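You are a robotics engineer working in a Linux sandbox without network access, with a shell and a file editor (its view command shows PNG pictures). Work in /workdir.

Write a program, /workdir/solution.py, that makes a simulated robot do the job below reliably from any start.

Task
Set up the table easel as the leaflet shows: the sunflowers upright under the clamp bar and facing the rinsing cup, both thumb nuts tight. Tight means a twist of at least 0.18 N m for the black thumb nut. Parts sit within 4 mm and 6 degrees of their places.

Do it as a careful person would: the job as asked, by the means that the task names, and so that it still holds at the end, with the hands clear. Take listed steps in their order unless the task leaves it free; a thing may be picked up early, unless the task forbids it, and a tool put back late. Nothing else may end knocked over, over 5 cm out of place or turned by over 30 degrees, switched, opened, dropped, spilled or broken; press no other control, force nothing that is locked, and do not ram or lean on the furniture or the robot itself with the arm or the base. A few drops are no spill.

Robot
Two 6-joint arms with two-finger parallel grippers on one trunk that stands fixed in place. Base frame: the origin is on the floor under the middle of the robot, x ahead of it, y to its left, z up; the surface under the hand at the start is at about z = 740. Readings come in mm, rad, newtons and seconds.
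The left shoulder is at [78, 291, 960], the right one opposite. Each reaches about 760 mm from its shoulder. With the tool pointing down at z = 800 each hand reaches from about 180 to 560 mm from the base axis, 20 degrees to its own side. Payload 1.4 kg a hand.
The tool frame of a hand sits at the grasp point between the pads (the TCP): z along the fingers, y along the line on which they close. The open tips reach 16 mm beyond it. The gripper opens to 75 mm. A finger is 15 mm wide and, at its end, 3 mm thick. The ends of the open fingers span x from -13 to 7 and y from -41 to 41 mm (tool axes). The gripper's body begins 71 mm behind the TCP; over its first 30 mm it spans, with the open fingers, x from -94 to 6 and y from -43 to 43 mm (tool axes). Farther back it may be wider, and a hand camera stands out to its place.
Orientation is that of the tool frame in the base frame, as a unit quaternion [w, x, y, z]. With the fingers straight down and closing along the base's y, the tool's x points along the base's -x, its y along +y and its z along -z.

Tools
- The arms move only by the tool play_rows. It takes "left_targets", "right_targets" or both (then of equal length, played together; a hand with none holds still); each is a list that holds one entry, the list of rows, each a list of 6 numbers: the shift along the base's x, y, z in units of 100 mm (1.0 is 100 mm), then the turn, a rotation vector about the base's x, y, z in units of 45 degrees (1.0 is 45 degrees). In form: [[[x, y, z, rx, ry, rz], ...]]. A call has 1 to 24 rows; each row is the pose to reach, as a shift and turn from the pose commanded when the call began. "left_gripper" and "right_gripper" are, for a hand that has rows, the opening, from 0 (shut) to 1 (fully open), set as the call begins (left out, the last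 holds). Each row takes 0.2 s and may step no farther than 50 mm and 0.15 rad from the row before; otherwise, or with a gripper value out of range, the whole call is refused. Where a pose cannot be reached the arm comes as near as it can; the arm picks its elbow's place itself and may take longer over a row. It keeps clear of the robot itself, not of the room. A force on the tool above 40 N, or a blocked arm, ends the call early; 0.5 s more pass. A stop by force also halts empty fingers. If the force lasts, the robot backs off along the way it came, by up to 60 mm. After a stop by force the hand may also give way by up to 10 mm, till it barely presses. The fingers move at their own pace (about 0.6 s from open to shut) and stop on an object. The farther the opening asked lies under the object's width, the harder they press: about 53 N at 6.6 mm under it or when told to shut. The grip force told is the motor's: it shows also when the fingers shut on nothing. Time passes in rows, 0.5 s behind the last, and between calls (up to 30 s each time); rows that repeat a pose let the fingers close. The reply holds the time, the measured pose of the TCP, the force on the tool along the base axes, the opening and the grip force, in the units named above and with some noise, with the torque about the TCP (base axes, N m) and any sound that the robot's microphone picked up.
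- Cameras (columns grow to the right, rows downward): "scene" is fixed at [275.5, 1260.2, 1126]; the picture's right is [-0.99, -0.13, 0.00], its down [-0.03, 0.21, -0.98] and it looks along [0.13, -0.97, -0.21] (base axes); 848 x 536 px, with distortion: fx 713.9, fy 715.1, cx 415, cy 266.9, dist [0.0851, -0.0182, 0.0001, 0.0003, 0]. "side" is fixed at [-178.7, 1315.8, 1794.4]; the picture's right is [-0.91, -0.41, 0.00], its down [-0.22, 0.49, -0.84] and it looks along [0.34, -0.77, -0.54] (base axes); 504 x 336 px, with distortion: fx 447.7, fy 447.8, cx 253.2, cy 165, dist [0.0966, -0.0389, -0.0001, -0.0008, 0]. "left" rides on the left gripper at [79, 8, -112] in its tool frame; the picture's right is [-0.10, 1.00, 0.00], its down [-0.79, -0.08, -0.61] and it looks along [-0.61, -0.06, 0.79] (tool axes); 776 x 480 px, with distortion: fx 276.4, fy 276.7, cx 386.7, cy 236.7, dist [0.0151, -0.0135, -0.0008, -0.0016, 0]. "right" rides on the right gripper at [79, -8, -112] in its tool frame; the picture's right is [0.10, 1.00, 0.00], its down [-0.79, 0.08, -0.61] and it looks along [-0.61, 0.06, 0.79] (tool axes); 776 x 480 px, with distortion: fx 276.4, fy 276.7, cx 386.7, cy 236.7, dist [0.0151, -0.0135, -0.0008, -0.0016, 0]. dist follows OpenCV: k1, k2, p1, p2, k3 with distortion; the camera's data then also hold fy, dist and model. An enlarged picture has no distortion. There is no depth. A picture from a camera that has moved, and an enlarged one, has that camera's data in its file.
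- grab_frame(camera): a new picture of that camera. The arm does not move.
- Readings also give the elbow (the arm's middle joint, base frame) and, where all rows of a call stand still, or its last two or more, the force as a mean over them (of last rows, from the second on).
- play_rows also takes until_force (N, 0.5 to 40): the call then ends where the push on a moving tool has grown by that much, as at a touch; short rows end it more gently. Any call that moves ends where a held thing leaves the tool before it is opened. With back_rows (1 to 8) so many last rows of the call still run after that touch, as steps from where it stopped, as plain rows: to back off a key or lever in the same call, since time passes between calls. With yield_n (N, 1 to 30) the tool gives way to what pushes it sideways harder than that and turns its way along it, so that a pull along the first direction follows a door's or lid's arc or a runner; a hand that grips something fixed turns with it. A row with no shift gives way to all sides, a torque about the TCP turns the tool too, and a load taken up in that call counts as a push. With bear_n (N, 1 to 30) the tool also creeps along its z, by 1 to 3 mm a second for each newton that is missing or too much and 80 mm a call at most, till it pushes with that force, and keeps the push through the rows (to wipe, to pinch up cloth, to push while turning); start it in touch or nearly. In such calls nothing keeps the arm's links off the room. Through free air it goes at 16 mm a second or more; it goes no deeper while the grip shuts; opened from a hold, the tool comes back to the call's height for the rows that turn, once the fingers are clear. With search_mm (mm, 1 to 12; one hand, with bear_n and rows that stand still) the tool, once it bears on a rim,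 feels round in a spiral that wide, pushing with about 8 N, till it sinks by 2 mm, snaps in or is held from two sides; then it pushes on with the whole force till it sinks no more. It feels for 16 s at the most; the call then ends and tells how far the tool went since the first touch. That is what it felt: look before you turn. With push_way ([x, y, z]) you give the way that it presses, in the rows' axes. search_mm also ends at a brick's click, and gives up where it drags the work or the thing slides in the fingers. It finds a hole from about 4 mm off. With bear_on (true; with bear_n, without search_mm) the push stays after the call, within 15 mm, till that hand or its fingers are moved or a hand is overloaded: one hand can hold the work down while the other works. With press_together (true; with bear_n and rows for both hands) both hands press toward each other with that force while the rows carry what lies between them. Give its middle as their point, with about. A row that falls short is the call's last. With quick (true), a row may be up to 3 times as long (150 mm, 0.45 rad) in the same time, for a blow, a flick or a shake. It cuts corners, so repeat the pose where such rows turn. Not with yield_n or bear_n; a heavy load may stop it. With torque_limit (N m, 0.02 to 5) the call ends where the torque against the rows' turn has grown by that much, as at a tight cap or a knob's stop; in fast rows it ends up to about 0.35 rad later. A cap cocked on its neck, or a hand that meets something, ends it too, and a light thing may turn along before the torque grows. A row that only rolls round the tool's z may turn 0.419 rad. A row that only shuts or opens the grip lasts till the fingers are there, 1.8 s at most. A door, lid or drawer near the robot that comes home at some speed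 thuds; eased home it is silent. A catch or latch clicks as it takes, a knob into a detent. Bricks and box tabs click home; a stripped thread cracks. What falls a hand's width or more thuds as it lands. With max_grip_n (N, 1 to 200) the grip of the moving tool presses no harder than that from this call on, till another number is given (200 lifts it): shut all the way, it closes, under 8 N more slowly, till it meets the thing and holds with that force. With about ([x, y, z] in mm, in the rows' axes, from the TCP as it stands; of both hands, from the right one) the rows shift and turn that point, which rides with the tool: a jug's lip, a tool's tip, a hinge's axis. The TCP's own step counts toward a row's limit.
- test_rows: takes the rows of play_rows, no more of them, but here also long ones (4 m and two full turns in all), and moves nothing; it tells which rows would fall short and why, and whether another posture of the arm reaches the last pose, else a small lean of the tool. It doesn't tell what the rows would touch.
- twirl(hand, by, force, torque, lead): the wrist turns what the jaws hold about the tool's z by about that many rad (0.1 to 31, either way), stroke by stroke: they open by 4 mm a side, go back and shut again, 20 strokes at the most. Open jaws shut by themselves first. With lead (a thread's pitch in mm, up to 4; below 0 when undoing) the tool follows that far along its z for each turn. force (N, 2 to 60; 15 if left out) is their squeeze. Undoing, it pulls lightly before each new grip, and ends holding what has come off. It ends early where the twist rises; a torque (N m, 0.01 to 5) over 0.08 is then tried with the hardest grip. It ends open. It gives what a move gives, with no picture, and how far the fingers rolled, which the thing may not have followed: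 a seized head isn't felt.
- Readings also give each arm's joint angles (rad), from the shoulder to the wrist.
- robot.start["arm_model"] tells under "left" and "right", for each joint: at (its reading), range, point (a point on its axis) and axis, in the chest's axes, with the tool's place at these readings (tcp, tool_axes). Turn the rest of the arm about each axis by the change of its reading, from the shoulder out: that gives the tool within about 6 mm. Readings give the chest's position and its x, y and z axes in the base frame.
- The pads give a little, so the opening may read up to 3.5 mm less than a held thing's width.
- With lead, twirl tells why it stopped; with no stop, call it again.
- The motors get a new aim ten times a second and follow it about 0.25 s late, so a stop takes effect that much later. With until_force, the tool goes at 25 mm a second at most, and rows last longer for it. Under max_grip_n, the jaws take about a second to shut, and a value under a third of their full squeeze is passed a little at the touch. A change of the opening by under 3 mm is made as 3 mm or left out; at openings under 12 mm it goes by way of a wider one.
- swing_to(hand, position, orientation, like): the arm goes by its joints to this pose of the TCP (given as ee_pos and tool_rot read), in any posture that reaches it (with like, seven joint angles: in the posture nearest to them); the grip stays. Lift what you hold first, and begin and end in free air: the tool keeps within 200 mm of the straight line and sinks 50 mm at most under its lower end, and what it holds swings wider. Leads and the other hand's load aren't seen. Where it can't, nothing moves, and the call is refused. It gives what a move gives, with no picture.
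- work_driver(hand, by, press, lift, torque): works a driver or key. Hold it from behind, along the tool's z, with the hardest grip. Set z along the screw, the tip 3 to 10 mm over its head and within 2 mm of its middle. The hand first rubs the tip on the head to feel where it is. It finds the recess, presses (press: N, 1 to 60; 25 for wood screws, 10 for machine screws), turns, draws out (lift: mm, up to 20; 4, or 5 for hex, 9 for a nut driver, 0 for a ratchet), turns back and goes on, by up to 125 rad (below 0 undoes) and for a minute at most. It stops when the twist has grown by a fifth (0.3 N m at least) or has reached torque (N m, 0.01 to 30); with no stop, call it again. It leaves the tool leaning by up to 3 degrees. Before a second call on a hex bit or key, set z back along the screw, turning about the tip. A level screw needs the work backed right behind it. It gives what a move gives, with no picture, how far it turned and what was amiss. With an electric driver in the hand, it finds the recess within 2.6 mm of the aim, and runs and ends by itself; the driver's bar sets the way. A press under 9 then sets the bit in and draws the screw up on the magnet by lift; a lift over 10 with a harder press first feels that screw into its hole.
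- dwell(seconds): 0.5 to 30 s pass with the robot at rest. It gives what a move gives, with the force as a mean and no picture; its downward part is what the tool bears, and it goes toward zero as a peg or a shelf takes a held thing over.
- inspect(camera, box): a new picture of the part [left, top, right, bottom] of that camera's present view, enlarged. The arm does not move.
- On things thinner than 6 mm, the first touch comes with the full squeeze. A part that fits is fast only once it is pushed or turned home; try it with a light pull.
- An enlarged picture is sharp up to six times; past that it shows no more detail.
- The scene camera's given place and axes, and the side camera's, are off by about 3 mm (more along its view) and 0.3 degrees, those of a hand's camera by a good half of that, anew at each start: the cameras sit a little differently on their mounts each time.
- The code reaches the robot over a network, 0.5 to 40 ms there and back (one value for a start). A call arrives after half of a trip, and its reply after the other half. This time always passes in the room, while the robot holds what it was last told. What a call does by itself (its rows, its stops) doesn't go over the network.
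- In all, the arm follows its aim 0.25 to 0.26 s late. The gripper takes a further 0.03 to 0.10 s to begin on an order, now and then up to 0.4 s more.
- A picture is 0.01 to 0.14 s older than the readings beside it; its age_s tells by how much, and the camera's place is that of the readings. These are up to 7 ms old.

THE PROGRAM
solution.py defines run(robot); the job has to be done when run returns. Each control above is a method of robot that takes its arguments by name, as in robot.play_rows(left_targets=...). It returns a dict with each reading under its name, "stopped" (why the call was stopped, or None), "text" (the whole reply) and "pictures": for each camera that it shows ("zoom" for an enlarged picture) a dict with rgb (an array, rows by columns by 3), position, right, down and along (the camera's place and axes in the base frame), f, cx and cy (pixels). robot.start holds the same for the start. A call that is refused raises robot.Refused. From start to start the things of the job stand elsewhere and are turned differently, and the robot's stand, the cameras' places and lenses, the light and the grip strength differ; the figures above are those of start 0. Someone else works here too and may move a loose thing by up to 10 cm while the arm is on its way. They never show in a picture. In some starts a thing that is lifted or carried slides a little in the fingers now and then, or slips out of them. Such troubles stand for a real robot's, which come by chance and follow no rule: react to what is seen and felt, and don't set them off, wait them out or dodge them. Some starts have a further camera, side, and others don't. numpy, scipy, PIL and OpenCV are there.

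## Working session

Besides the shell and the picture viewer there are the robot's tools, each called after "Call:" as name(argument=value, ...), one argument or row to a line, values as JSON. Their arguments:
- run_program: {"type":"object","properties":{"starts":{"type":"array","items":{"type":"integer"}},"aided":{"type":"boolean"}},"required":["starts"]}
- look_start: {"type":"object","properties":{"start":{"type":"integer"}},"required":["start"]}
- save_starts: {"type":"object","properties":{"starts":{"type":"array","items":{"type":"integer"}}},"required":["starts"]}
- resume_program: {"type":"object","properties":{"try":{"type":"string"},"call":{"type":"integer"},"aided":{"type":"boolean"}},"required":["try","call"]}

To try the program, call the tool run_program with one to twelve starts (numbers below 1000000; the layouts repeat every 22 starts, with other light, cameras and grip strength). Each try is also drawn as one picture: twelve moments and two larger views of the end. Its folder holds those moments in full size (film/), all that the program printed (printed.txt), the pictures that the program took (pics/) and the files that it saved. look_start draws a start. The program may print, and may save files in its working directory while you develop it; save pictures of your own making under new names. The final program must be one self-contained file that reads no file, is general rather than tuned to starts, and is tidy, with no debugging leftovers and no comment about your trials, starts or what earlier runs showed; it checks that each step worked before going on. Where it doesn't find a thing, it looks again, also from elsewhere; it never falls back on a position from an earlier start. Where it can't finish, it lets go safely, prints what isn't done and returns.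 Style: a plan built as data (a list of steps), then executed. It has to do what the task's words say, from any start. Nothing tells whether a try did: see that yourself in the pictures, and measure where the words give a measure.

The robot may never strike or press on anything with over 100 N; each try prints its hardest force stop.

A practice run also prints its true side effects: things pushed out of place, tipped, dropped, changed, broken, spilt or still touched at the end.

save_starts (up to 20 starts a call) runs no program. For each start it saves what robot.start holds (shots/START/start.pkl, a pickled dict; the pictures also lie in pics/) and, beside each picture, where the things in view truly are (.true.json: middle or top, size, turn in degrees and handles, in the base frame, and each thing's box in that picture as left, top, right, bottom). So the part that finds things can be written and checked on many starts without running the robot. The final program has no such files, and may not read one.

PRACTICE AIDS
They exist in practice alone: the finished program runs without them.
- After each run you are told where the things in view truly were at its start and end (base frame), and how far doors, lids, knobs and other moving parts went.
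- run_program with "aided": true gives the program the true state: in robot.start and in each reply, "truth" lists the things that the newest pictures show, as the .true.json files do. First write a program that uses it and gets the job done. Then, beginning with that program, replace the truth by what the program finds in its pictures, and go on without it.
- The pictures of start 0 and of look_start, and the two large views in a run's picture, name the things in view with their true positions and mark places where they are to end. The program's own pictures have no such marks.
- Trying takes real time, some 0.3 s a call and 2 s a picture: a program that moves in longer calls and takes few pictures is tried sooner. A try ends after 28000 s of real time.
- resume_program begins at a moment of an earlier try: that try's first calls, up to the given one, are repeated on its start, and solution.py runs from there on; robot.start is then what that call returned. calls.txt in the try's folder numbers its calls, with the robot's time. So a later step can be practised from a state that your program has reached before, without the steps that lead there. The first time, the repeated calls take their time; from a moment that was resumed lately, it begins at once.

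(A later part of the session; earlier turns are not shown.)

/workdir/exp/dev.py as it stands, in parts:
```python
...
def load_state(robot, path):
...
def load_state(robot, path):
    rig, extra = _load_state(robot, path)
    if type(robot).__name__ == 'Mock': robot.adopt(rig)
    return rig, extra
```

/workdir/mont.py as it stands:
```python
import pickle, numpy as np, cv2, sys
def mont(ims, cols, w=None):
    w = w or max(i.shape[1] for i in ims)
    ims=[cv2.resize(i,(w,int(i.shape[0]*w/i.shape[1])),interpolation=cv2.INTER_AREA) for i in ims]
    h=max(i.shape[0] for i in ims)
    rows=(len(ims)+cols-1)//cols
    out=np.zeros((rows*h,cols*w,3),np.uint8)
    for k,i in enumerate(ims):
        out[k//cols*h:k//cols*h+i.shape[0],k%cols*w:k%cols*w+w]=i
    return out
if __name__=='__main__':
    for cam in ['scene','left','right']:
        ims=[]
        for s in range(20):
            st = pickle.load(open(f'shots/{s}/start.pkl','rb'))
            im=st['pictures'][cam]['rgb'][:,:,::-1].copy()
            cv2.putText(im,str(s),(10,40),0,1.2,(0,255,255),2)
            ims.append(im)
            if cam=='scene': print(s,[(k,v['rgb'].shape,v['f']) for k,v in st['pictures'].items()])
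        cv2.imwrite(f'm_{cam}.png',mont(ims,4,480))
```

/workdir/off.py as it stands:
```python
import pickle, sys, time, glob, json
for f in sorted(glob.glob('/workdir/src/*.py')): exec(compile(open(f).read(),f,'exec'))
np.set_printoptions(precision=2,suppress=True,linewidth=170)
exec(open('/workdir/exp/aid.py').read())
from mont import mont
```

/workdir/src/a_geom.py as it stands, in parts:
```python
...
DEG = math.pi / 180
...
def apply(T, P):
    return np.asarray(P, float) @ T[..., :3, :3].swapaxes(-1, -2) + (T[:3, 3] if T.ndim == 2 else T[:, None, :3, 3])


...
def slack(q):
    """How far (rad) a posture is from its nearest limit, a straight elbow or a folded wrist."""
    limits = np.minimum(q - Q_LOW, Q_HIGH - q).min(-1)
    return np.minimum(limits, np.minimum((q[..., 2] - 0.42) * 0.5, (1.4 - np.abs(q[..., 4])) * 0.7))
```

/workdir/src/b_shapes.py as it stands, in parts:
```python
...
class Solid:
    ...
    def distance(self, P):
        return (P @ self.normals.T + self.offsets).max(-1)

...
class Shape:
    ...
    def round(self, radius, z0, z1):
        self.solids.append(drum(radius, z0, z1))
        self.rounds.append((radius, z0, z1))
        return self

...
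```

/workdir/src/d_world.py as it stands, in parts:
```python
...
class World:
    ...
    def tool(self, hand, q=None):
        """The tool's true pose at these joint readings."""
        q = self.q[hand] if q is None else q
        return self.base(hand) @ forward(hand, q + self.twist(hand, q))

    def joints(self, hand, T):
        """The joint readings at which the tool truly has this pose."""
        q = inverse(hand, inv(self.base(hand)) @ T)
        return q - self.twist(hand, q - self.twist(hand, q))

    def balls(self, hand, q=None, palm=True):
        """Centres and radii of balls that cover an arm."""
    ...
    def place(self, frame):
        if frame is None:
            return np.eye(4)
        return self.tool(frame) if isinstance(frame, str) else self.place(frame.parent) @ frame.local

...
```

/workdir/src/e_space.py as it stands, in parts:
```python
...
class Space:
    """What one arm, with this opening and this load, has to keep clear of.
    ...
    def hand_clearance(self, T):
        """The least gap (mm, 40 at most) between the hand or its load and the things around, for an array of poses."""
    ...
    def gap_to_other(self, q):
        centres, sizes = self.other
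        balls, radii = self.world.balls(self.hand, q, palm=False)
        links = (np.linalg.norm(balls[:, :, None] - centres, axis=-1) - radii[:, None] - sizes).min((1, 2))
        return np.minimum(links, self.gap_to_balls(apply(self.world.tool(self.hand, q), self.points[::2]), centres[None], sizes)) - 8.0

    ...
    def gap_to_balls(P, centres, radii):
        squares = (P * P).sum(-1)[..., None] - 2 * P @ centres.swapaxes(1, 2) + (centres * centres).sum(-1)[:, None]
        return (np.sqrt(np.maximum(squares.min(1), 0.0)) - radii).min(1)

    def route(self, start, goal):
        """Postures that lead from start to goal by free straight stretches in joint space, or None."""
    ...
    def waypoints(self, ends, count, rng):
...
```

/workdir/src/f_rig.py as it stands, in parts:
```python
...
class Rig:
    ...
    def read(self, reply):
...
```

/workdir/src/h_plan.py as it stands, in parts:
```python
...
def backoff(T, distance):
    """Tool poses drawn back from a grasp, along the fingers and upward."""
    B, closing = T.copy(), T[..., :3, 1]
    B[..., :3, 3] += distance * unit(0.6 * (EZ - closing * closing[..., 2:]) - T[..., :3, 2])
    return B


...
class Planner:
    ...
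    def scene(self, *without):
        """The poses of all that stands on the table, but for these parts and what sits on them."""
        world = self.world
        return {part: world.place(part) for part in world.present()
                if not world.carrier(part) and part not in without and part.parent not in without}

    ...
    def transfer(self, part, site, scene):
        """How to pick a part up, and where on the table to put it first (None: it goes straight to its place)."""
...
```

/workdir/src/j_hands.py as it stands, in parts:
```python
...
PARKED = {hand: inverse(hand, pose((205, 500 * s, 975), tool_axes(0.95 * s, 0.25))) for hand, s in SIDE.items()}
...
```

Call:
run_program(
  starts=[0,2,3,5,6,7,11,16],
  aided=true,
)

```text
start 0: the program crashed; ended at 15 s after 5 calls; force stops 0; side effects: none; picture: runs/018_start0/film.png
truly, at the start (base frame, mm): easel foot middle [542.0, -96.0, 760.0], turned -98.0 degrees; easel upright middle [417.0, 58.0, 747.0], turned -92.0 degrees; easel upright middle [513.0, 146.0, 747.0], turned -99.0 degrees; easel ledge middle [311.0, -426.0, 753.0], turned 90.0 degrees; sunflower canvas middle [433.0, -385.0, 811.0], turned -106.0 degrees; dark clamp bar middle [351.0, -131.0, 749.0], turned -60.0 degrees; easel head bar middle [441.0, 364.0, 747.0], turned 48.0 degrees; rinsing cup middle [423.0, 242.0, 765.0], turned -160.0 degrees; black thumb nut middle [305.0, 150.0, 747.0], turned -152.0 degrees; black thumb nut middle [296.0, 233.0, 747.0], turned 144.0 degrees; canvas block middle [433.0, -385.0, 749.0], turned -106.0 degrees
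truly, at the end (base frame, mm): easel foot middle [555.0, -142.0, 760.0], turned -99.0 degrees; easel upright middle [417.0, 58.0, 747.0], turned -92.0 degrees; easel upright middle [513.0, 146.0, 747.0], turned -99.0 degrees; easel ledge middle [311.0, -426.0, 753.0], turned 90.0 degrees; sunflower canvas middle [433.0, -385.0, 811.0], turned -106.0 degrees; dark clamp bar middle [351.0, -131.0, 749.0], turned -60.0 degrees; easel head bar middle [441.0, 364.0, 747.0], turned 48.0 degrees; rinsing cup middle [423.0, 242.0, 765.0], turned -160.0 degrees; black thumb nut middle [305.0, 150.0, 747.0], turned -152.0 degrees; black thumb nut middle [296.0, 233.0, 747.0], turned 144.0 degrees; leaflet middle [790.0, -84.0, 873.0], turned -100.0 degrees; canvas block middle [433.0, -385.0, 749.0], turned -106.0 degrees
     see 0 scene foot:0.91 post1:0.99 post2:0.87 ledge:0.83 block:0.87 clamp:0.81 head:0.95 canvas:0.88 cup:0.87 nut1:0.69 nut2:0.77
     see 0 side foot:0.74 post1:0.56 post2:0.60 block:0.51 clamp:0.67 head:0.76 cup:0.91 nut1:0.58 nut2:0.63
     see 0 left foot:0.98 post1:0.53 post2:0.74 ledge:0.93 block:0.93 clamp:0.95 head:0.94 canvas:0.99 cup:0.45 nut1:0.84 nut2:0.87
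     see 0 right foot:0.94 post1:0.88 post2:0.83 ledge:0.99 block:0.75 clamp:0.94 canvas:0.95
known ['foot', 'canvas', 'block', 'ledge', 'post1', 'post2', 'clamp', 'head', 'cup', 'nut1', 'nut2']
===== post1
[0 0s 9r] move_foot <right pad [ 0.  0. 32.] z [-0.6  0.  -0.8] tilt 0 s -0.9> arr(15, 4, 4)
[2 14s 65r] grasp foot <right pad [ 0.  0. 32.] z [-0.6  0.  -0.8] tilt 0 s -0.9>
     see 4 right foot:0.20 post1:0.90 post2:0.91 clamp:0.99 nut1:0.70 nut2:0.59
     see 5 scene foot:0.19 post1:1.00 post2:0.98 ledge:0.91 block:0.95 clamp:0.96 canvas:0.99 cup:0.82 nut1:0.96 nut2:0.99
     SEARCH foot False
Traceback (most recent call last):
  File "solution.py", line 2183, in run
    _run_inner(robot)
    ~~~~~~~~~~^^^^^^^
  File "solution.py", line 2147, in run
    if m: H.move_foot(*m)
          ~~~~~~~~~~~^^^^
  File "solution.py", line 2095, in g
    r = f(self, *a, **k)
  File "solution.py", line 1859, in move_foot
    self.grasp(self.foot, hold)
    ~~~~~~~~~~^^^^^^^^^^^^^^^^^
  File "solution.py", line 2095, in g
    r = f(self, *a, **k)
  File "solution.py", line 1751, in grasp
    self.confirm([part], [hand, "scene"])
    ~~~~~~~~~~~~^^^^^^^^^^^^^^^^^^^^^^^^^
  File "solution.py", line 1709, in confirm
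    raise Setback(f"the {missing[0].kind} is not where it was expected")
<run_path>.Setback: the foot is not where it was expected

start 2: the program crashed; ended at 110 s after 70 calls; force stops 0; side effects: none; picture: runs/018_start2/film.png
truly, at the start (base frame, mm): easel foot middle [522.0, 47.0, 760.0], turned 175.0 degrees; easel upright middle [490.0, 182.0, 747.0], turned -94.0 degrees; easel upright middle [490.0, 280.0, 747.0], turned -92.0 degrees; easel ledge middle [354.0, -253.0, 753.0], turned -95.0 degrees; sunflower canvas middle [609.0, -300.0, 811.0], turned -123.0 degrees; dark clamp bar middle [467.0, -321.0, 749.0], turned 86.0 degrees; easel head bar middle [497.0, 490.0, 747.0], turned 162.0 degrees; rinsing cup middle [364.0, 381.0, 765.0], turned 77.0 degrees; black thumb nut middle [708.0, 233.0, 747.0], turned 80.0 degrees; black thumb nut middle [321.0, 201.0, 747.0], turned 146.0 degrees
truly, at the end (base frame, mm): easel foot middle [426.0, -5.0, 760.0], turned -91.0 degrees; easel upright middle [452.0, 55.0, 874.0], turned -91.0 degrees; easel upright middle [490.0, 280.0, 747.0], turned -92.0 degrees; easel ledge middle [354.0, -253.0, 753.0], turned -95.0 degrees; sunflower canvas middle [609.0, -300.0, 811.0], turned -123.0 degrees; dark clamp bar middle [467.0, -321.0, 749.0], turned 86.0 degrees; easel head bar middle [497.0, 490.0, 747.0], turned 162.0 degrees; rinsing cup middle [364.0, 381.0, 765.0], turned 77.0 degrees; black thumb nut middle [708.0, 233.0, 747.0], turned 80.0 degrees; black thumb nut middle [321.0, 201.0, 747.0], turned 146.0 degrees; canvas block middle [609.0, -300.0, 749.0], turned -123.0 degrees
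 -0N h 1.0 d [-1.14 -0.55] r [-0.23  0.32  0.05] F [-1.1  0.5  2.8] M [ 0.12  0.15 -0.01]
     bear 2 -0N h 0.2 d [0.49 0.66] r [ 0.28 -0.12 -0.04] F [-3.5  4.5  2.8] M [-0.03  0.06 -0.08]
     bear 2 2N h 0.4 d [0.89 1.18] r [ 0.39 -0.26 -0.01] F [-0.9  0.7  3.4] M [ 0.14  0.05 -0.04]
     bear 2 5N h 0.6 d [1.33 1.24] r [ 0.5  -0.49  0.01] F [ 1.  -1.5  6.7] M [ 0.12 -0.03  0.02]
[58 72s 402r] release left foot
     bear 1 -0N h -0.4 d [0.36 0.52] r [ 0.36 -0.32  0.04] F [-0.1  1.1 -1. ] M [0.01 0.   0.  ]
     grip 32 -> 32.0 0.0N t 74.0
     see 62 scene foot:0.97 post1:0.97 post2:0.83 ledge:1.00 block:1.00 clamp:0.98 cup:0.60 nut2:0.99
     see 63 right foot:0.99 post1:0.69
     see 64 left foot:1.00 post1:1.00 block:1.00 canvas:1.00 nut1:0.94
   SEATED post1 [0.54 0.58] [-59.91   0.49   3.78] rot [ 0.37 -0.01  0.45] sd [0.23 0.2  0.14] [0.1  0.18 0.31]
## saved post1 at call 64
===== post2
[64 76s 426r] grasp post2 <left pad [  0.  -5. 105.] z [ 0.   1.  -0.2] tilt 0 s -1.0>
[64 76s 432r] park right
SETBACK the left arm has no free way
[66 84s 475r] grasp post2 <left pad [  0.  -5. 105.] z [ 0.   1.  -0.2] tilt 0 s -1.0>
SETBACK the left arm has no free way
[67 84s 496r] grasp post2 <left pad [  0.  -5. 105.] z [ 0.   1.  -0.2] tilt 0 s -1.0>
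SETBACK the left arm has no free way
[68 84s 516r] grasp post2 <left pad [  0.  -5. 105.] z [ 0.   1.  -0.2] tilt 0 s -1.0>
SETBACK the left arm has no free way
[69 84s 535r] grasp post2 <left pad [  0.  -5. 105.] z [ 0.   1.  -0.2] tilt 0 s -1.0>
SETBACK the left arm has no free way
[70 84s 558r] bring left
Traceback (most recent call last):
  File "solution.py", line 2183, in run
    _run_inner(robot)
    ~~~~~~~~~~^^^^^^^
  File "solution.py", line 2163, in run
    H.bring(hold.hand); save('over_' + name)
    ~~~~~~~^^^^^^^^^^^
  File "solution.py", line 2095, in g
    r = f(self, *a, **k)
  File "solution.py", line 1911, in bring
    self.orient(hand, self.planner.seat_scores(hand, part, world.place(self.foot), self.planner.scene()))
                      ~~~~~~~~~~~~~~~~~~~~~~~~^^^^^^^^^^^^^^^^^^^^^^^^^^^^^^^^^^^^^^^^^^^^^^^^^^^^^^^^^^
  File "solution.py", line 1250, in seat_scores
    seat = SEATS[part.name]
                 ^^^^^^^^^
AttributeError: 'NoneType' object has no attribute 'name'

start 3: the program crashed; ended at 152 s after 140 calls; force stops 0; side effects: te ledge is still touched; picture: runs/018_start3/film.png
truly, at the start (base frame, mm): easel foot middle [549.0, -142.0, 760.0], turned -48.0 degrees; easel upright middle [543.0, 31.0, 747.0], turned -90.0 degrees; easel upright middle [499.0, 85.0, 747.0], turned -90.0 degrees; easel ledge middle [480.0, -529.0, 753.0], turned -94.0 degrees; sunflower canvas middle [611.0, -476.0, 811.0], turned -116.0 degrees; dark clamp bar middle [416.0, -352.0, 749.0], turned -168.0 degrees; easel head bar middle [561.0, 183.0, 747.0], turned -178.0 degrees; rinsing cup middle [527.0, 308.0, 765.0], turned 27.0 degrees; black thumb nut middle [375.0, -91.0, 747.0], turned -25.0 degrees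; black thumb nut middle [345.0, 158.0, 747.0], turned -137.0 degrees; black rim ring middle [420.0, 700.0, 748.0], turned -90.0 degrees
truly, at the end (base frame, mm): easel foot middle [476.0, -205.0, 760.0], turned 14.0 degrees; easel upright middle [412.0, -195.0, 874.0], turned -166.0 degrees; easel upright middle [528.0, -166.0, 874.0], turned -166.0 degrees; easel ledge middle [475.0, -527.0, 781.0], turned -94.0 degrees; sunflower canvas middle [611.0, -476.0, 811.0], turned -116.0 degrees; dark clamp bar middle [416.0, -352.0, 749.0], turned -168.0 degrees; easel head bar middle [561.0, 183.0, 747.0], turned -178.0 degrees; rinsing cup middle [527.0, 308.0, 765.0], turned 27.0 degrees; black thumb nut middle [375.0, -91.0, 747.0], turned -25.0 degrees; black thumb nut middle [345.0, 158.0, 747.0], turned -137.0 degrees; canvas block middle [611.0, -476.0, 749.0], turned -116.0 degrees; black rim ring middle [420.0, 700.0, 748.0], turned -90.0 degrees
 M [ 0.08  0.02 -0.01]
     bear 2 -0N h 9.1 d [-0.32  0.29] r [-0.08 -0.11 -0.05] F [-3.4  2.9  2. ] M [ 0.05  0.03 -0.04]
     bear 2 -0N h 0.8 d [-0.23 -0.17] r [-0.22 -0.13  0.04] F [-4.2  4.3  2.9] M [ 0.04  0.02 -0.05]
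     bear 2 -0N h 0.1 d [ 0.35 -0.74] r [-0.31 -0.26 -0.02] F [-3.7  2.1  1.6] M [0.05 0.01 0.02]
     bear 2 2N h 0.5 d [ 0.51 -0.42] r [-0.37 -0.37 -0.18] F [ 0.  -1.2  3.9] M [0.   0.18 0.07]
     bear 2 5N h 2.0 d [ 1.33 -1.46] r [-0.87 -0.86 -0.19] F [ 2.4 -2.1  5.4] M [0.02 0.11 0.11]
[122 127s 673r] release left foot
     bear 1 -0N h -0.7 d [ 0.72 -0.61] r [-0.63 -0.63 -0.14] F [ 2.2 -2.1  0.3] M [0.18 0.08 0.1 ]
     grip 32 -> 32.0 0.1N t 129.0
     see 126 scene foot:0.91 post2:0.85
     see 127 right foot:0.97 post1:0.68 post2:0.98
   SEATED post2 [0.5  0.53] [60.26 -0.05  3.58] rot [0.06 0.05 0.53] sd [0.34 0.39 0.26] [0.28 0.28 0.32]
## saved post2 at call 127
===== ledge
[127 130s 689r] grasp ledge <right pad [  0. -11.  15.] z [ 0.5  0.  -0.9] tilt 0 s -2.9>
     see 129 right ledge:1.00 block:0.97 canvas:1.00
     see 131 right ledge:1.00 block:1.00
     settle 1.96 
     grip 0 -> 49.6 52.7N t 143.6
   shut 49.6 52.7
     see 138 right ledge:1.00 block:0.98 canvas:0.97
   inhand [ 2.01 -0.22  0.26] [ 0.09  0.27 -0.09] foot [ 469.98 -181.24] 14.2 h -39.0 d [ -69.75 -339.23] r [  -0.53    1.8
[138 145s 722r] put_down right ([509.  41. 740.] 6)
[138 145s 722r] park left
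Traceback (most recent call last):
  File "solution.py", line 2183, in run
    _run_inner(robot)
    ~~~~~~~~~~^^^^^^^
  File "solution.py", line 2162, in run
    H.put_down(hold.hand, spot)
    ~~~~~~~~~~^^^^^^^^^^^^^^^^^
  File "solution.py", line 2095, in g
    r = f(self, *a, **k)
  File "solution.py", line 1829, in put_down
    self.travel(hand, world.joints(hand, shifted(spot, LIFT * EZ) @ inv(part.local)), then=[world.joints(hand, spot @ inv(part.local))])
    ~~~~~~~~~~~^^^^^^^^^^^^^^^^^^^^^^^^^^^^^^^^^^^^^^^^^^^^^^^^^^^^^^^^^^^^^^^^^^^^^^^^^^^^^^^^^^^^^^^^^^^^^^^^^^^^^^^^^^^^^^^^^^^^^^^^^
  File "solution.py", line 1720, in travel
    self.go(hand, way, opening)
    ~~~~~~~^^^^^^^^^^^^^^^^^^^^
  File "solution.py", line 1724, in go
    raise Setback(f"the {hand} arm has no free way")
<run_path>.Setback: the right arm has no free way

start 5: the program crashed; ended at 119 s after 110 calls; force stops 0; side effects: te ledge is still touched; picture: runs/018_start5/film.png
truly, at the start (base frame, mm): easel foot middle [441.0, -90.0, 760.0], turned 174.0 degrees; easel upright middle [433.0, 66.0, 747.0], turned -102.0 degrees; easel upright middle [511.0, 156.0, 747.0], turned -83.0 degrees; easel ledge middle [312.0, -341.0, 753.0], turned 86.0 degrees; sunflower canvas middle [583.0, -333.0, 811.0], turned -113.0 degrees; dark clamp bar middle [433.0, -291.0, 749.0], turned 118.0 degrees; easel head bar middle [416.0, 250.0, 747.0], turned 19.0 degrees; rinsing cup middle [566.0, 329.0, 765.0], turned 174.0 degrees; black thumb nut middle [317.0, 393.0, 747.0], turned 122.0 degrees; black thumb nut middle [283.0, 308.0, 747.0], turned 92.0 degrees
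truly, at the end (base frame, mm): easel foot middle [445.0, -96.0, 760.0], turned 179.0 degrees; easel upright middle [504.0, -121.0, 874.0], turned 179.0 degrees; easel upright middle [384.0, -120.0, 873.0], turned -180.0 degrees; easel ledge middle [313.0, -340.0, 791.0], turned 86.0 degrees; sunflower canvas middle [583.0, -333.0, 811.0], turned -113.0 degrees; dark clamp bar middle [433.0, -291.0, 749.0], turned 118.0 degrees; easel head bar middle [416.0, 250.0, 747.0], turned 19.0 degrees; rinsing cup middle [566.0, 329.0, 765.0], turned 174.0 degrees; black thumb nut middle [317.0, 393.0, 747.0], turned 122.0 degrees; black thumb nut middle [283.0, 308.0, 747.0], turned 92.0 degrees; canvas block middle [583.0, -333.0, 749.0], turned -113.0 degrees; black rim ring middle [370.0, 800.0, 748.0], turned -90.0 degrees
 -0.6 ] r [0.12 0.37 0.11] F [-1.3  2.6  1.7] M [ 0.09 -0.01 -0.01]
     bear 2 -0N h -0.0 d [ 0.13 -0.4 ] r [-0.    0.1   0.11] F [-2.7  2.7  2.5] M [0.19 0.03 0.08]
     bear 2 2N h 0.3 d [0.23 0.8 ] r [0.45 0.2  0.1 ] F [-1.   1.8  6.8] M [0.38 0.12 0.  ]
     bear 2 5N h 1.4 d [-0.31  1.2 ] r [0.93 0.84 0.09] F [ 1.4 -1.1  7.6] M [-0.06  0.11 -0.07]
[92 95s 513r] release left foot
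     bear 1 -0N h 0.4 d [0.27 0.58] r [1.03 1.   0.1 ] F [ 3.2 -1.8 -0.9] M [ 0.    0.09 -0.12]
     grip 32 -> 32.0 0.0N t 97.0
     see 96 scene foot:0.95 post1:0.72 post2:0.90 ledge:0.99
     see 97 right foot:0.97 post1:0.58 post2:0.92 ledge:0.97 clamp:0.92
   SEATED post2 [0.38 1.52] [59.67 -0.01  3.8 ] rot [0.05 0.35 1.48] sd [0.39 0.28 0.29] [0.21 0.41 0.35]
## saved post2 at call 97
===== ledge
[97 98s 540r] grasp ledge <right pad [-30. -11.  15.] z [-0.6  0.  -0.8] tilt 0 s -4.4>
     see 100 right ledge:1.00 block:0.95 clamp:0.98 canvas:1.00
     see 101 scene foot:0.96 post2:0.64 ledge:0.98
     see 103 right ledge:1.00 clamp:0.96
     settle 0.59 
     grip 0 -> 49.5 51.8N t 112.4
   shut 49.5 51.8
     see 108 right ledge:0.99 block:0.96 clamp:0.99 canvas:1.00
     see 109 scene foot:0.97 post2:0.63 ledge:0.98
   inhand [ 1.62 -0.02  0.13] [-0.14  0.17 -0.52] foot [ 444.47 -120.83] 179.6 h -28.1 d [141.54 220.21] r [ -0.47   0.29 -9
[109 114s 592r] put_down right ([455. 110. 740.] -154)
[109 114s 592r] park left
Traceback (most recent call last):
  File "solution.py", line 2183, in run
    _run_inner(robot)
    ~~~~~~~~~~^^^^^^^
  File "solution.py", line 2162, in run
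    H.put_down(hold.hand, spot)
    ~~~~~~~~~~^^^^^^^^^^^^^^^^^
  File "solution.py", line 2095, in g
    r = f(self, *a, **k)
  File "solution.py", line 1829, in put_down
    self.travel(hand, world.joints(hand, shifted(spot, LIFT * EZ) @ inv(part.local)), then=[world.joints(hand, spot @ inv(part.local))])
    ~~~~~~~~~~~^^^^^^^^^^^^^^^^^^^^^^^^^^^^^^^^^^^^^^^^^^^^^^^^^^^^^^^^^^^^^^^^^^^^^^^^^^^^^^^^^^^^^^^^^^^^^^^^^^^^^^^^^^^^^^^^^^^^^^^^^
  File "solution.py", line 1720, in travel
    self.go(hand, way, opening)
    ~~~~~~~^^^^^^^^^^^^^^^^^^^^
  File "solution.py", line 1724, in go
    raise Setback(f"the {hand} arm has no free way")
<run_path>.Setback: the right arm has no free way

start 6: the program crashed; ended at 149 s after 136 calls; force stops 0; side effects: te ledge is still touched; picture: runs/018_start6/film.png
truly, at the start (base frame, mm): easel foot middle [407.0, -172.0, 760.0], turned -22.0 degrees; easel upright middle [473.0, 11.0, 747.0], turned -92.0 degrees; easel upright middle [448.0, 62.0, 747.0], turned -91.0 degrees; easel ledge middle [308.0, -459.0, 753.0], turned 86.0 degrees; sunflower canvas middle [537.0, -454.0, 811.0], turned -78.0 degrees; dark clamp bar middle [402.0, -418.0, 749.0], turned -104.0 degrees; easel head bar middle [421.0, 210.0, 747.0], turned -66.0 degrees; rinsing cup middle [550.0, 174.0, 765.0], turned -88.0 degrees; black thumb nut middle [503.0, 344.0, 747.0], turned 130.0 degrees; black thumb nut middle [293.0, 180.0, 747.0], turned 170.0 degrees; black rim ring middle [370.0, 700.0, 748.0], turned -90.0 degrees; canvas block middle [537.0, -454.0, 749.0], turned -78.0 degrees; leaflet middle [746.0, -133.0, 873.0], turned -82.0 degrees
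truly, at the end (base frame, mm): easel foot middle [491.0, -195.0, 760.0], turned 58.0 degrees; easel upright middle [438.0, -233.0, 874.0], turned -122.0 degrees; easel upright middle [501.0, -131.0, 874.0], turned -122.0 degrees; easel ledge middle [304.0, -458.0, 790.0], turned 86.0 degrees; sunflower canvas middle [537.0, -454.0, 811.0], turned -78.0 degrees; dark clamp bar middle [402.0, -418.0, 749.0], turned -104.0 degrees; easel head bar middle [421.0, 210.0, 747.0], turned -66.0 degrees; rinsing cup middle [550.0, 174.0, 765.0], turned -88.0 degrees; black thumb nut middle [503.0, 344.0, 747.0], turned 130.0 degrees; black thumb nut middle [293.0, 180.0, 747.0], turned 170.0 degrees; canvas block middle [537.0, -454.0, 749.0], turned -78.0 degrees; black rim ring middle [370.0, 700.0, 748.0], turned -90.0 degrees
.08]
     bear 2 -0N h 0.5 d [1.05 1.14] r [ 0.3  -0.14  0.05] F [-2.4  2.4  2.5] M [0.15 0.19 0.05]
     bear 2 2N h 1.0 d [0.57 0.94] r [ 0.18 -0.11  0.01] F [-0.7  1.5  5.7] M [0.24 0.26 0.  ]
     bear 2 5N h 2.3 d [-1.26 -1.16] r [-0.89  0.23 -0.1 ] F [-1.5  1.6  8. ] M [0.32 0.32 0.01]
[120 124s 655r] release left foot
     bear 1 -0N h -0.2 d [-0.59  0.54] r [-0.49  0.11 -0.09] F [-0.8  1.9  1.1] M [ 0.1  -0.01 -0.03]
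     grip 32 -> 32.0 0.2N t 126.2
     see 124 scene foot:0.95 post2:0.94 leaflet:1.00
     see 125 right foot:0.99 post2:0.66 leaflet:1.00
   SEATED post2 [0.24 0.51] [59.94  0.07  3.78] rot [-0.08 -0.01  0.5 ] sd [0.22 0.27 0.18] [0.18 0.14 0.36]
## saved post2 at call 125
===== ledge
[125 128s 674r] grasp ledge <right pad [  0. -11.  14.] z [-0.3  0.  -1. ] tilt 0 s -2.9>
     see 127 right ledge:1.00 block:1.00 clamp:1.00
     see 128 scene foot:1.00 post1:0.93 post2:0.92 ledge:0.88 block:0.98 clamp:1.00 canvas:1.00
     see 130 right ledge:1.00 clamp:0.87
     settle 0.70 
     grip 0 -> 49.7 52.6N t 141.8
   shut 49.7 52.6
     see 134 right foot:1.00 ledge:1.00 block:0.99 clamp:0.77 canvas:0.91
     see 135 scene post1:0.94 post2:0.90 ledge:0.51 block:1.00 clamp:1.00 canvas:0.94
   inhand [-0.47 -0.09  0.77] [-0.06 -0.07  0.09] foot [ 469.73 -181.48] 58.3 h -28.5 d [-327.9     7.48] r [ 1.36 -0.54 27
[135 143s 711r] put_down right ([289. -59. 740.] 86)
[135 143s 711r] park left
Traceback (most recent call last):
  File "solution.py", line 2183, in run
    _run_inner(robot)
    ~~~~~~~~~~^^^^^^^
  File "solution.py", line 2162, in run
    H.put_down(hold.hand, spot)
    ~~~~~~~~~~^^^^^^^^^^^^^^^^^
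  File "solution.py", line 2095, in g
    r = f(self, *a, **k)
  File "solution.py", line 1829, in put_down
    self.travel(hand, world.joints(hand, shifted(spot, LIFT * EZ) @ inv(part.local)), then=[world.joints(hand, spot @ inv(part.local))])
    ~~~~~~~~~~~^^^^^^^^^^^^^^^^^^^^^^^^^^^^^^^^^^^^^^^^^^^^^^^^^^^^^^^^^^^^^^^^^^^^^^^^^^^^^^^^^^^^^^^^^^^^^^^^^^^^^^^^^^^^^^^^^^^^^^^^^
  File "solution.py", line 1720, in travel
    self.go(hand, way, opening)
    ~~~~~~~^^^^^^^^^^^^^^^^^^^^
  File "solution.py", line 1724, in go
    raise Setback(f"the {hand} arm has no free way")
<run_path>.Setback: the right arm has no free way

start 7: the program crashed; ended at 113 s after 71 calls; force stops 0; side effects: none; picture: runs/018_start7/film.png
truly, at the start (base frame, mm): easel foot middle [534.0, -44.0, 760.0], turned -110.0 degrees; easel upright middle [508.0, 127.0, 747.0], turned -86.0 degrees; easel upright middle [449.0, 192.0, 747.0], turned -89.0 degrees; easel ledge middle [325.0, -395.0, 753.0], turned 80.0 degrees; sunflower canvas middle [607.0, -353.0, 811.0], turned -57.0 degrees; dark clamp bar middle [447.0, -470.0, 749.0], turned -77.0 degrees; easel head bar middle [368.0, 252.0, 747.0], turned 174.0 degrees; rinsing cup middle [598.0, 353.0, 765.0], turned -53.0 degrees; black thumb nut middle [415.0, 409.0, 747.0], turned 63.0 degrees; black thumb nut middle [389.0, 331.0, 747.0], turned 50.0 degrees; canvas block middle [607.0, -353.0, 749.0], turned -57.0 degrees; black rim ring middle [370.0, 800.0, 748.0], turned -90.0 degrees
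truly, at the end (base frame, mm): easel foot middle [456.0, -72.0, 760.0], turned -90.0 degrees; easel upright middle [481.0, -12.0, 874.0], turned -90.0 degrees; easel upright middle [449.0, 192.0, 747.0], turned -89.0 degrees; easel ledge middle [325.0, -395.0, 753.0], turned 80.0 degrees; sunflower canvas middle [607.0, -353.0, 811.0], turned -57.0 degrees; dark clamp bar middle [447.0, -470.0, 749.0], turned -77.0 degrees; easel head bar middle [368.0, 252.0, 747.0], turned 174.0 degrees; rinsing cup middle [598.0, 353.0, 765.0], turned -53.0 degrees; black thumb nut middle [415.0, 409.0, 747.0], turned 63.0 degrees; black thumb nut middle [389.0, 331.0, 747.0], turned 50.0 degrees; leaflet middle [809.0, -87.0, 873.0], turned -92.0 degrees; canvas block middle [607.0, -353.0, 749.0], turned -57.0 degrees
     bear 2 -0N h 1.8 d [-1.53 -0.75] r [-0.31  0.53  0.08] F [-2.3  2.6  2.6] M [0.12 0.05 0.01]
     bear 2 -0N h 1.0 d [-1.37 -0.37] r [-0.19  0.49  0.07] F [-4.2  3.5  3.2] M [ 0.02  0.07 -0.04]
     bear 2 -0N h 0.4 d [-1.21 -0.25] r [-0.12  0.41  0.07] F [-4.4  3.4  3.1] M [ 0.09  0.18 -0.1 ]
     bear 2 2N h 0.5 d [-0.92  0.56] r [0.13 0.35 0.05] F [-1.4  1.6  5.2] M [ 0.28  0.22 -0.08]
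     bear 2 5N h 1.7 d [0.21 1.62] r [ 0.65 -0.23  0.04] F [-0.8  0.7  4.2] M [ 0.13 -0.02 -0.03]
[60 80s 428r] release left foot
     bear 1 -0N h -0.3 d [-1.24  0.47] r [0.43 0.12 0.03] F [-0.2  0.7  1.1] M [ 0.01 -0.05 -0.03]
     grip 32 -> 32.0 0.1N t 81.9
     see 64 scene foot:0.99 post1:0.95 post2:1.00 block:1.00
     see 65 right foot:0.98 post1:0.89
   SEATED post1 [0.45 1.21] [-59.92   0.29   3.66] rot [ 0.08 -0.09 -1.2 ] sd [0.37 0.42 0.15] [0.31 0.3  0.31]
## saved post1 at call 65
===== post2
[65 83s 447r] grasp post2 <left pad [  0.  -5. 105.] z [ 0.   1.  -0.2] tilt 0 s -0.8>
[65 83s 451r] park right
SETBACK the left arm has no free way
[67 91s 489r] grasp post2 <left pad [  0.  -5. 105.] z [ 0.   1.  -0.2] tilt 0 s -0.8>
SETBACK the left arm has no free way
[68 91s 508r] grasp post2 <left pad [  0.  -5. 105.] z [ 0.   1.  -0.2] tilt 0 s -0.8>
SETBACK the left arm has no free way
[69 91s 525r] grasp post2 <left pad [  0.  -5. 105.] z [ 0.   1.  -0.2] tilt 0 s -0.8>
SETBACK the left arm has no free way
[70 91s 540r] grasp post2 <left pad [  0.  -5. 105.] z [ 0.   1.  -0.2] tilt 0 s -0.8>
SETBACK the left arm has no free way
[71 91s 558r] bring left
Traceback (most recent call last):
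  File "solution.py", line 2183, in run
    _run_inner(robot)
    ~~~~~~~~~~^^^^^^^
  File "solution.py", line 2163, in run
    H.bring(hold.hand); save('over_' + name)
    ~~~~~~~^^^^^^^^^^^
  File "solution.py", line 2095, in g
    r = f(self, *a, **k)
  File "solution.py", line 1911, in bring
    self.orient(hand, self.planner.seat_scores(hand, part, world.place(self.foot), self.planner.scene()))
                      ~~~~~~~~~~~~~~~~~~~~~~~~^^^^^^^^^^^^^^^^^^^^^^^^^^^^^^^^^^^^^^^^^^^^^^^^^^^^^^^^^^
  File "solution.py", line 1250, in seat_scores
    seat = SEATS[part.name]
                 ^^^^^^^^^
AttributeError: 'NoneType' object has no attribute 'name'

start 11: the program crashed; ended at 136 s after 136 calls; force stops 0; side effects: none; picture: runs/018_start11/film.png
truly, at the start (base frame, mm): easel foot middle [610.0, -94.0, 760.0], turned 105.0 degrees; easel upright middle [567.0, 90.0, 747.0], turned -89.0 degrees; easel upright middle [549.0, 135.0, 747.0], turned -90.0 degrees; easel ledge middle [427.0, -317.0, 753.0], turned -95.0 degrees; sunflower canvas middle [684.0, -417.0, 811.0], turned -120.0 degrees; dark clamp bar middle [528.0, -394.0, 749.0], turned -82.0 degrees; easel head bar middle [551.0, 406.0, 747.0], turned -148.0 degrees; rinsing cup middle [540.0, 293.0, 765.0], turned 170.0 degrees; black thumb nut middle [467.0, 222.0, 747.0], turned 117.0 degrees; black thumb nut middle [410.0, 229.0, 747.0], turned 81.0 degrees
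truly, at the end (base frame, mm): easel foot middle [610.0, -94.0, 760.0], turned 105.0 degrees; easel upright middle [601.0, -158.0, 874.0], turned -75.0 degrees; easel upright middle [570.0, -43.0, 874.0], turned -75.0 degrees; easel ledge middle [427.0, -317.0, 753.0], turned -95.0 degrees; sunflower canvas middle [684.0, -417.0, 811.0], turned -120.0 degrees; dark clamp bar middle [528.0, -394.0, 749.0], turned -82.0 degrees; easel head bar middle [551.0, 406.0, 747.0], turned -148.0 degrees; rinsing cup middle [540.0, 293.0, 765.0], turned 170.0 degrees; black thumb nut middle [467.0, 222.0, 747.0], turned 117.0 degrees; black thumb nut middle [410.0, 229.0, 747.0], turned 81.0 degrees; canvas block middle [684.0, -417.0, 749.0], turned -120.0 degrees; leaflet middle [878.0, 22.0, 873.0], turned -88.0 degrees
 h 40.9 d [0.49 0.39] r [ 0.3  -0.25  0.08] F 
     settle 3.32 h 43.8 d [-2.44 -1.45] r [-0.29  0.46  0.03] F [-4.9  4.7  0.4] M [0.   0.03 0.01]
[119 121s 621r] sink left post2 39.00 10.00
     bear 2 -0N h 38.9 d [-0.03 -0.12] r [-0.13  0.17  0.03] F [-2.7  2.8  1.2] M [0.06 0.   0.03]
[120 122s 625r] sink left post2 31.00 2.50
     bear 2 -0N h 38.1 d [ 0.03 -0.19] r [-0.11  0.15  0.04] F [-0.2  0.6  1. ] M [0.05 0.07 0.08]
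     bear 2 -0N h 35.2 d [0.7  0.09] r [-0.   -0.06  0.05] F [-0.5 -1.5  1.5] M [0.05 0.01 0.01]
     bear 2 -0N h 35.3 d [-0.72 -1.18] r [-0.29  0.01 -0.13] F [ 3.6 -3.9  0.6] M [ 0.01  0.18 -0.02]
     bear 9 1N h 29.0 d [0.08 0.5 ] r [-0.09  0.52  0.08] F [-3.8  4.8  1. ] M [-0.06 -0.1   0.02]
[124 127s 647r] sink left post2 0 10.00
     bear 2 -0N h 20.6 d [0.69 0.65] r [0.01 0.34 0.08] F [ 3.1 -2.4 -1. ] M [0.07 0.06 0.01]
     bear 2 -0N h 10.3 d [0.2 1.5] r [ 0.15  0.09 -0.02] F [-2.2  3.2  2.2] M [ 0.03  0.06 -0.03]
     bear 2 -0N h 0.7 d [-0.1   0.66] r [ 0.   -0.01 -0.15] F [-4.5  5.   2.9] M [-0.02  0.05 -0.06]
     bear 2 -0N h 1.4 d [-0.36  0.71] r [ 0.08  0.04 -0.08] F [-2.8  3.5  0.9] M [ 0.05  0.08 -0.04]
     bear 2 2N h 1.6 d [-0.68  0.38] r [-0.08  0.1  -0.14] F [0.6 0.  3.7] M [ 0.06  0.1  -0.04]
     bear 2 5N h 2.7 d [-1.46 -0.25] r [-0.24  0.33 -0.1 ] F [-0.7 -1.5  7.4] M [ 0.07  0.11 -0.05]
[130 132s 667r] release left foot
     bear 1 -0N h 0.0 d [-0.26  0.62] r [-0.02  0.02 -0.14] F [ 1.2 -2.6  2.3] M [ 0.14  0.15 -0.07]
     grip 32 -> 32.0 0.1N t 134.0
     see 134 scene foot:0.96 post1:0.98 post2:0.99 ledge:1.00
     see 135 right foot:0.99 post2:0.89
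     see 136 left foot:0.93 post2:0.00
Traceback (most recent call last):
  File "solution.py", line 2183, in run
    _run_inner(robot)
    ~~~~~~~~~~^^^^^^^
  File "solution.py", line 2165, in run
    H.insert(hand); H.release(hand, foot); H.inspect(p, ['scene', OTHER[hand], hand]); save(name)
                                           ~~~~~~~~~^^^^^^^^^^^^^^^^^^^^^^^^^^^^^^^^^
  File "solution.py", line 2095, in g
    r = f(self, *a, **k)
  File "solution.py", line 1978, in inspect
    raise Setback(f"the {part.kind} sits {shift:.0f} mm and {turn:.0f} degrees off its place")
<run_path>.Setback: the post sits 5 mm and 2 degrees off its place

start 16: the program crashed; ended at 116 s after 92 calls; force stops 0; side effects: none; picture: runs/018_start16/film.png
truly, at the start (base frame, mm): easel foot middle [472.0, -86.0, 760.0], turned -99.0 degrees; easel upright middle [341.0, 77.0, 747.0], turned -88.0 degrees; easel upright middle [454.0, 139.0, 747.0], turned -86.0 degrees; easel ledge middle [277.0, -188.0, 753.0], turned -88.0 degrees; sunflower canvas middle [485.0, -357.0, 811.0], turned -101.0 degrees; dark clamp bar middle [322.0, -450.0, 749.0], turned -68.0 degrees; easel head bar middle [294.0, 279.0, 747.0], turned 115.0 degrees; rinsing cup middle [416.0, 326.0, 765.0], turned -120.0 degrees; black thumb nut middle [657.0, 289.0, 747.0], turned 120.0 degrees; black thumb nut middle [572.0, 196.0, 747.0], turned 70.0 degrees; canvas block middle [485.0, -357.0, 749.0], turned -101.0 degrees
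truly, at the end (base frame, mm): easel foot middle [472.0, -86.0, 760.0], turned -100.0 degrees; easel upright middle [507.0, -31.0, 874.0], turned -100.0 degrees; easel upright middle [487.0, -150.0, 874.0], turned -100.0 degrees; easel ledge middle [277.0, -188.0, 753.0], turned -88.0 degrees; sunflower canvas middle [485.0, -357.0, 811.0], turned -101.0 degrees; dark clamp bar middle [322.0, -450.0, 749.0], turned -68.0 degrees; easel head bar middle [294.0, 279.0, 747.0], turned 115.0 degrees; rinsing cup middle [416.0, 326.0, 765.0], turned -120.0 degrees; black thumb nut middle [657.0, 289.0, 747.0], turned 120.0 degrees; black thumb nut middle [572.0, 196.0, 747.0], turned 70.0 degrees; canvas block middle [485.0, -357.0, 749.0], turned -101.0 degrees; leaflet middle [688.0, -201.0, 873.0], turned -89.0 degrees
 0.2 ] F [ 4.2 -4.6 -1.5] M [ 0.   -0.1  -0.06]
     bear 2 -0N h 31.7 d [ 0.03 -0.83] r [-0.06  0.04  0.2 ] F [-0.2 -1.2  1.7] M [0.1  0.06 0.05]
[78 92s 503r] sink left post2 0 10.00
     bear 2 -0N h 22.2 d [ 0.06 -0.57] r [ 0.02 -0.04  0.19] F [-0.3  0.6  1.3] M [0.1  0.   0.06]
     bear 2 -0N h 12.2 d [-0.42 -0.65] r [ 0.02 -0.04  0.2 ] F [-0.5  1.1  1.8] M [0.13 0.01 0.06]
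     bear 2 -0N h 2.6 d [-0.83 -0.8 ] r [-0.18  0.19  0.19] F [-2.5  3.8  1. ] M [0.06 0.01 0.07]
     bear 2 -0N h 0.7 d [-0.71 -0.42] r [-0.06  0.16  0.17] F [-0.8  0.2  3.1] M [0.13 0.11 0.  ]
     bear 2 -0N h 0.8 d [-0.46 -0.19] r [0.02 0.08 0.17] F [-1.7  2.1  2.6] M [ 0.13  0.2  -0.1 ]
     bear 2 2N h 1.1 d [-0.33 -0.  ] r [0.04 0.06 0.18] F [-0.3  0.8  5.1] M [ 0.13  0.2  -0.08]
     bear 2 5N h 1.6 d [ 2.33 -0.68] r [ 0.47 -0.72  0.08] F [ 0.2 -0.9  6.9] M [ 0.21  0.18 -0.12]
[85 99s 536r] release left foot
     bear 1 -0N h -0.8 d [ 0.42 -1.22] r [ 0.29 -0.29  0.14] F [-2.6  3.5  2.1] M [ 0.    0.04 -0.01]
     grip 32 -> 32.2 0.0N t 100.3
     see 89 scene foot:0.94 post1:0.96 post2:0.92 block:0.97 canvas:0.97
     see 90 right foot:0.97 post2:0.84
     see 91 left foot:1.00 post2:1.00 canvas:0.99
   SEATED post2 [0.34 0.81] [60.21 -0.08  3.74] rot [ 0.04 -0.26  0.76] sd [0.22 0.2  0.15] [0.11 0.15 0.35]
## saved post2 at call 91
===== ledge
[91 102s 569r] move_foot <left pad [-95.   0.  32.] z [ 0.6  0.  -0.8] tilt 0 s -3.6> arr(15, 4, 4)
[91 102s 572r] park right
Traceback (most recent call last):
  File "solution.py", line 2183, in run
    _run_inner(robot)
    ~~~~~~~~~~^^^^^^^
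  File "solution.py", line 2147, in run
    if m: H.move_foot(*m)
          ~~~~~~~~~~~^^^^
  File "solution.py", line 2095, in g
    r = f(self, *a, **k)
  File "solution.py", line 1858, in move_foot
    self.travel(hand, world.joints(hand, backoff(way[0] @ hold.tool, 55.0)), then=world.joints(hand, way @ hold.tool))
    ~~~~~~~~~~~^^^^^^^^^^^^^^^^^^^^^^^^^^^^^^^^^^^^^^^^^^^^^^^^^^^^^^^^^^^^^^^^^^^^^^^^^^^^^^^^^^^^^^^^^^^^^^^^^^^^^^^
  File "solution.py", line 1720, in travel
    self.go(hand, way, opening)
    ~~~~~~~^^^^^^^^^^^^^^^^^^^^
  File "solution.py", line 1724, in go
    raise Setback(f"the {hand} arm has no free way")
<run_path>.Setback: the left arm has no free way
```

```bash
cd /workdir; head -30 mon.txt | awk '{printf "%s %s %s %s | ", $1,$2,$7,$8}'; echo; ls runs/018_start2/*.pkl runs/018_start5/*.pkl; cat > t12.py <<'E'
exec(open('/workdir/off.py').read()); exec(open('/workdir/exp/dev.py').read())
class R:
    def __init__(s): s.start={}
def load(path):
    rig,extra=load_state(R(),path); w=rig.world; pl=Planner(w); pl.rim=extra[0]; return rig,w,pl
def why(sp,q):
    w=sp.world; T=w.tool(sp.hand,q[None]); P=apply(T,sp.points); balls,radii=w.balls(sp.hand,q[None],palm=False)
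    return dict(hand=sp.hand_clearance(T)[0].round(),table=((balls[...,2]-radii).min()-748).round(),links=min((s.distance(apply(b,balls[:,3:]))-radii[3:]).min()-6-e for s,b,e in sp.bodies).round(),
      self_=(sp.gap_to_balls(P[:,:sp.own:3],balls[:,:5],radii[:5])[0]+5).round(),other=sp.gap_to_other(q[None])[0].round(),slack=slack(q).round(2))
if __name__=='__main__':
  for n in (2,7):
    rig,w,pl=load(f'runs/018_start{n}/post1.pkl'); p=w.parts['post2']
    hold,spot=pl.transfer(p,w.place(w.parts['foot']),pl.scene(p)); w.q['right']=PARKED['right']
    q=w.joints('left',backoff(w.place(p)@hold.tool,55.)); sp=Space(w,'left',38)
    print(n,w.q['left']/DEG,why(sp,w.q['left'])); print(q/DEG,why(sp,q)); t=time.time()
    print(sp.route(w.q['left'],q),time.time()-t); print(len(sp.waypoints(np.array([w.q['left'],q]),60,np.random.default_rng(0))))
    print(w.tool('left').round(1))
E
export OMP_NUM_THREADS=1 OPENBLAS_NUM_THREADS=1; timeout 300 python3 t12.py
```

```text
bash: line found  | 
runs/018_start2/over_post1.pkl
runs/018_start2/post1.pkl
runs/018_start5/over_post1.pkl
runs/018_start5/over_post2.pkl
runs/018_start5/post1.pkl
runs/018_start5/post2.pkl
2 [-55.16  22.1  146.85 -64.99  53.5   12.21] {'hand': np.float64(35.0), 'table': np.float64(165.0), 'links': np.float64(42.0), 'self_': np.float64(158.0), 'other': np.float64(294.0), 'slack': np.float64(0.33)}
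[-2.97 58.59 57.25 73.01 -0.1  -0.57] {'hand': np.float64(40.0), 'table': np.float64(165.0), 'links': np.float64(51.0), 'self_': np.float64(121.0), 'other': np.float64(515.0), 'slack': np.float64(0.26)}
None 5.245974063873291
86
[[ -0.2   0.    1.  392.4]
 [ -0.    1.   -0.   57.8]
 [ -1.   -0.   -0.2 883.9]
 [  0.    0.    0.    1. ]]
7 [-56.92  35.14 129.84 -75.92  55.45  -1.9 ] {'hand': np.float64(32.0), 'table': np.float64(165.0), 'links': np.float64(40.0), 'self_': np.float64(194.0), 'other': np.float64(253.0), 'slack': np.float64(0.21)}
[-13.13  51.97  70.32  67.06  -4.77  10.84] {'hand': np.float64(40.0), 'table': np.float64(166.0), 'links': np.float64(41.0), 'self_': np.float64(129.0), 'other': np.float64(483.0), 'slack': np.float64(0.37)}
None 4.539083957672119
90
[[  0.    0.    1.  425.4]
 [ -0.    1.   -0.  -11.2]
 [ -1.   -0.    0.  910.5]
 [  0.    0.    0.    1. ]]
```

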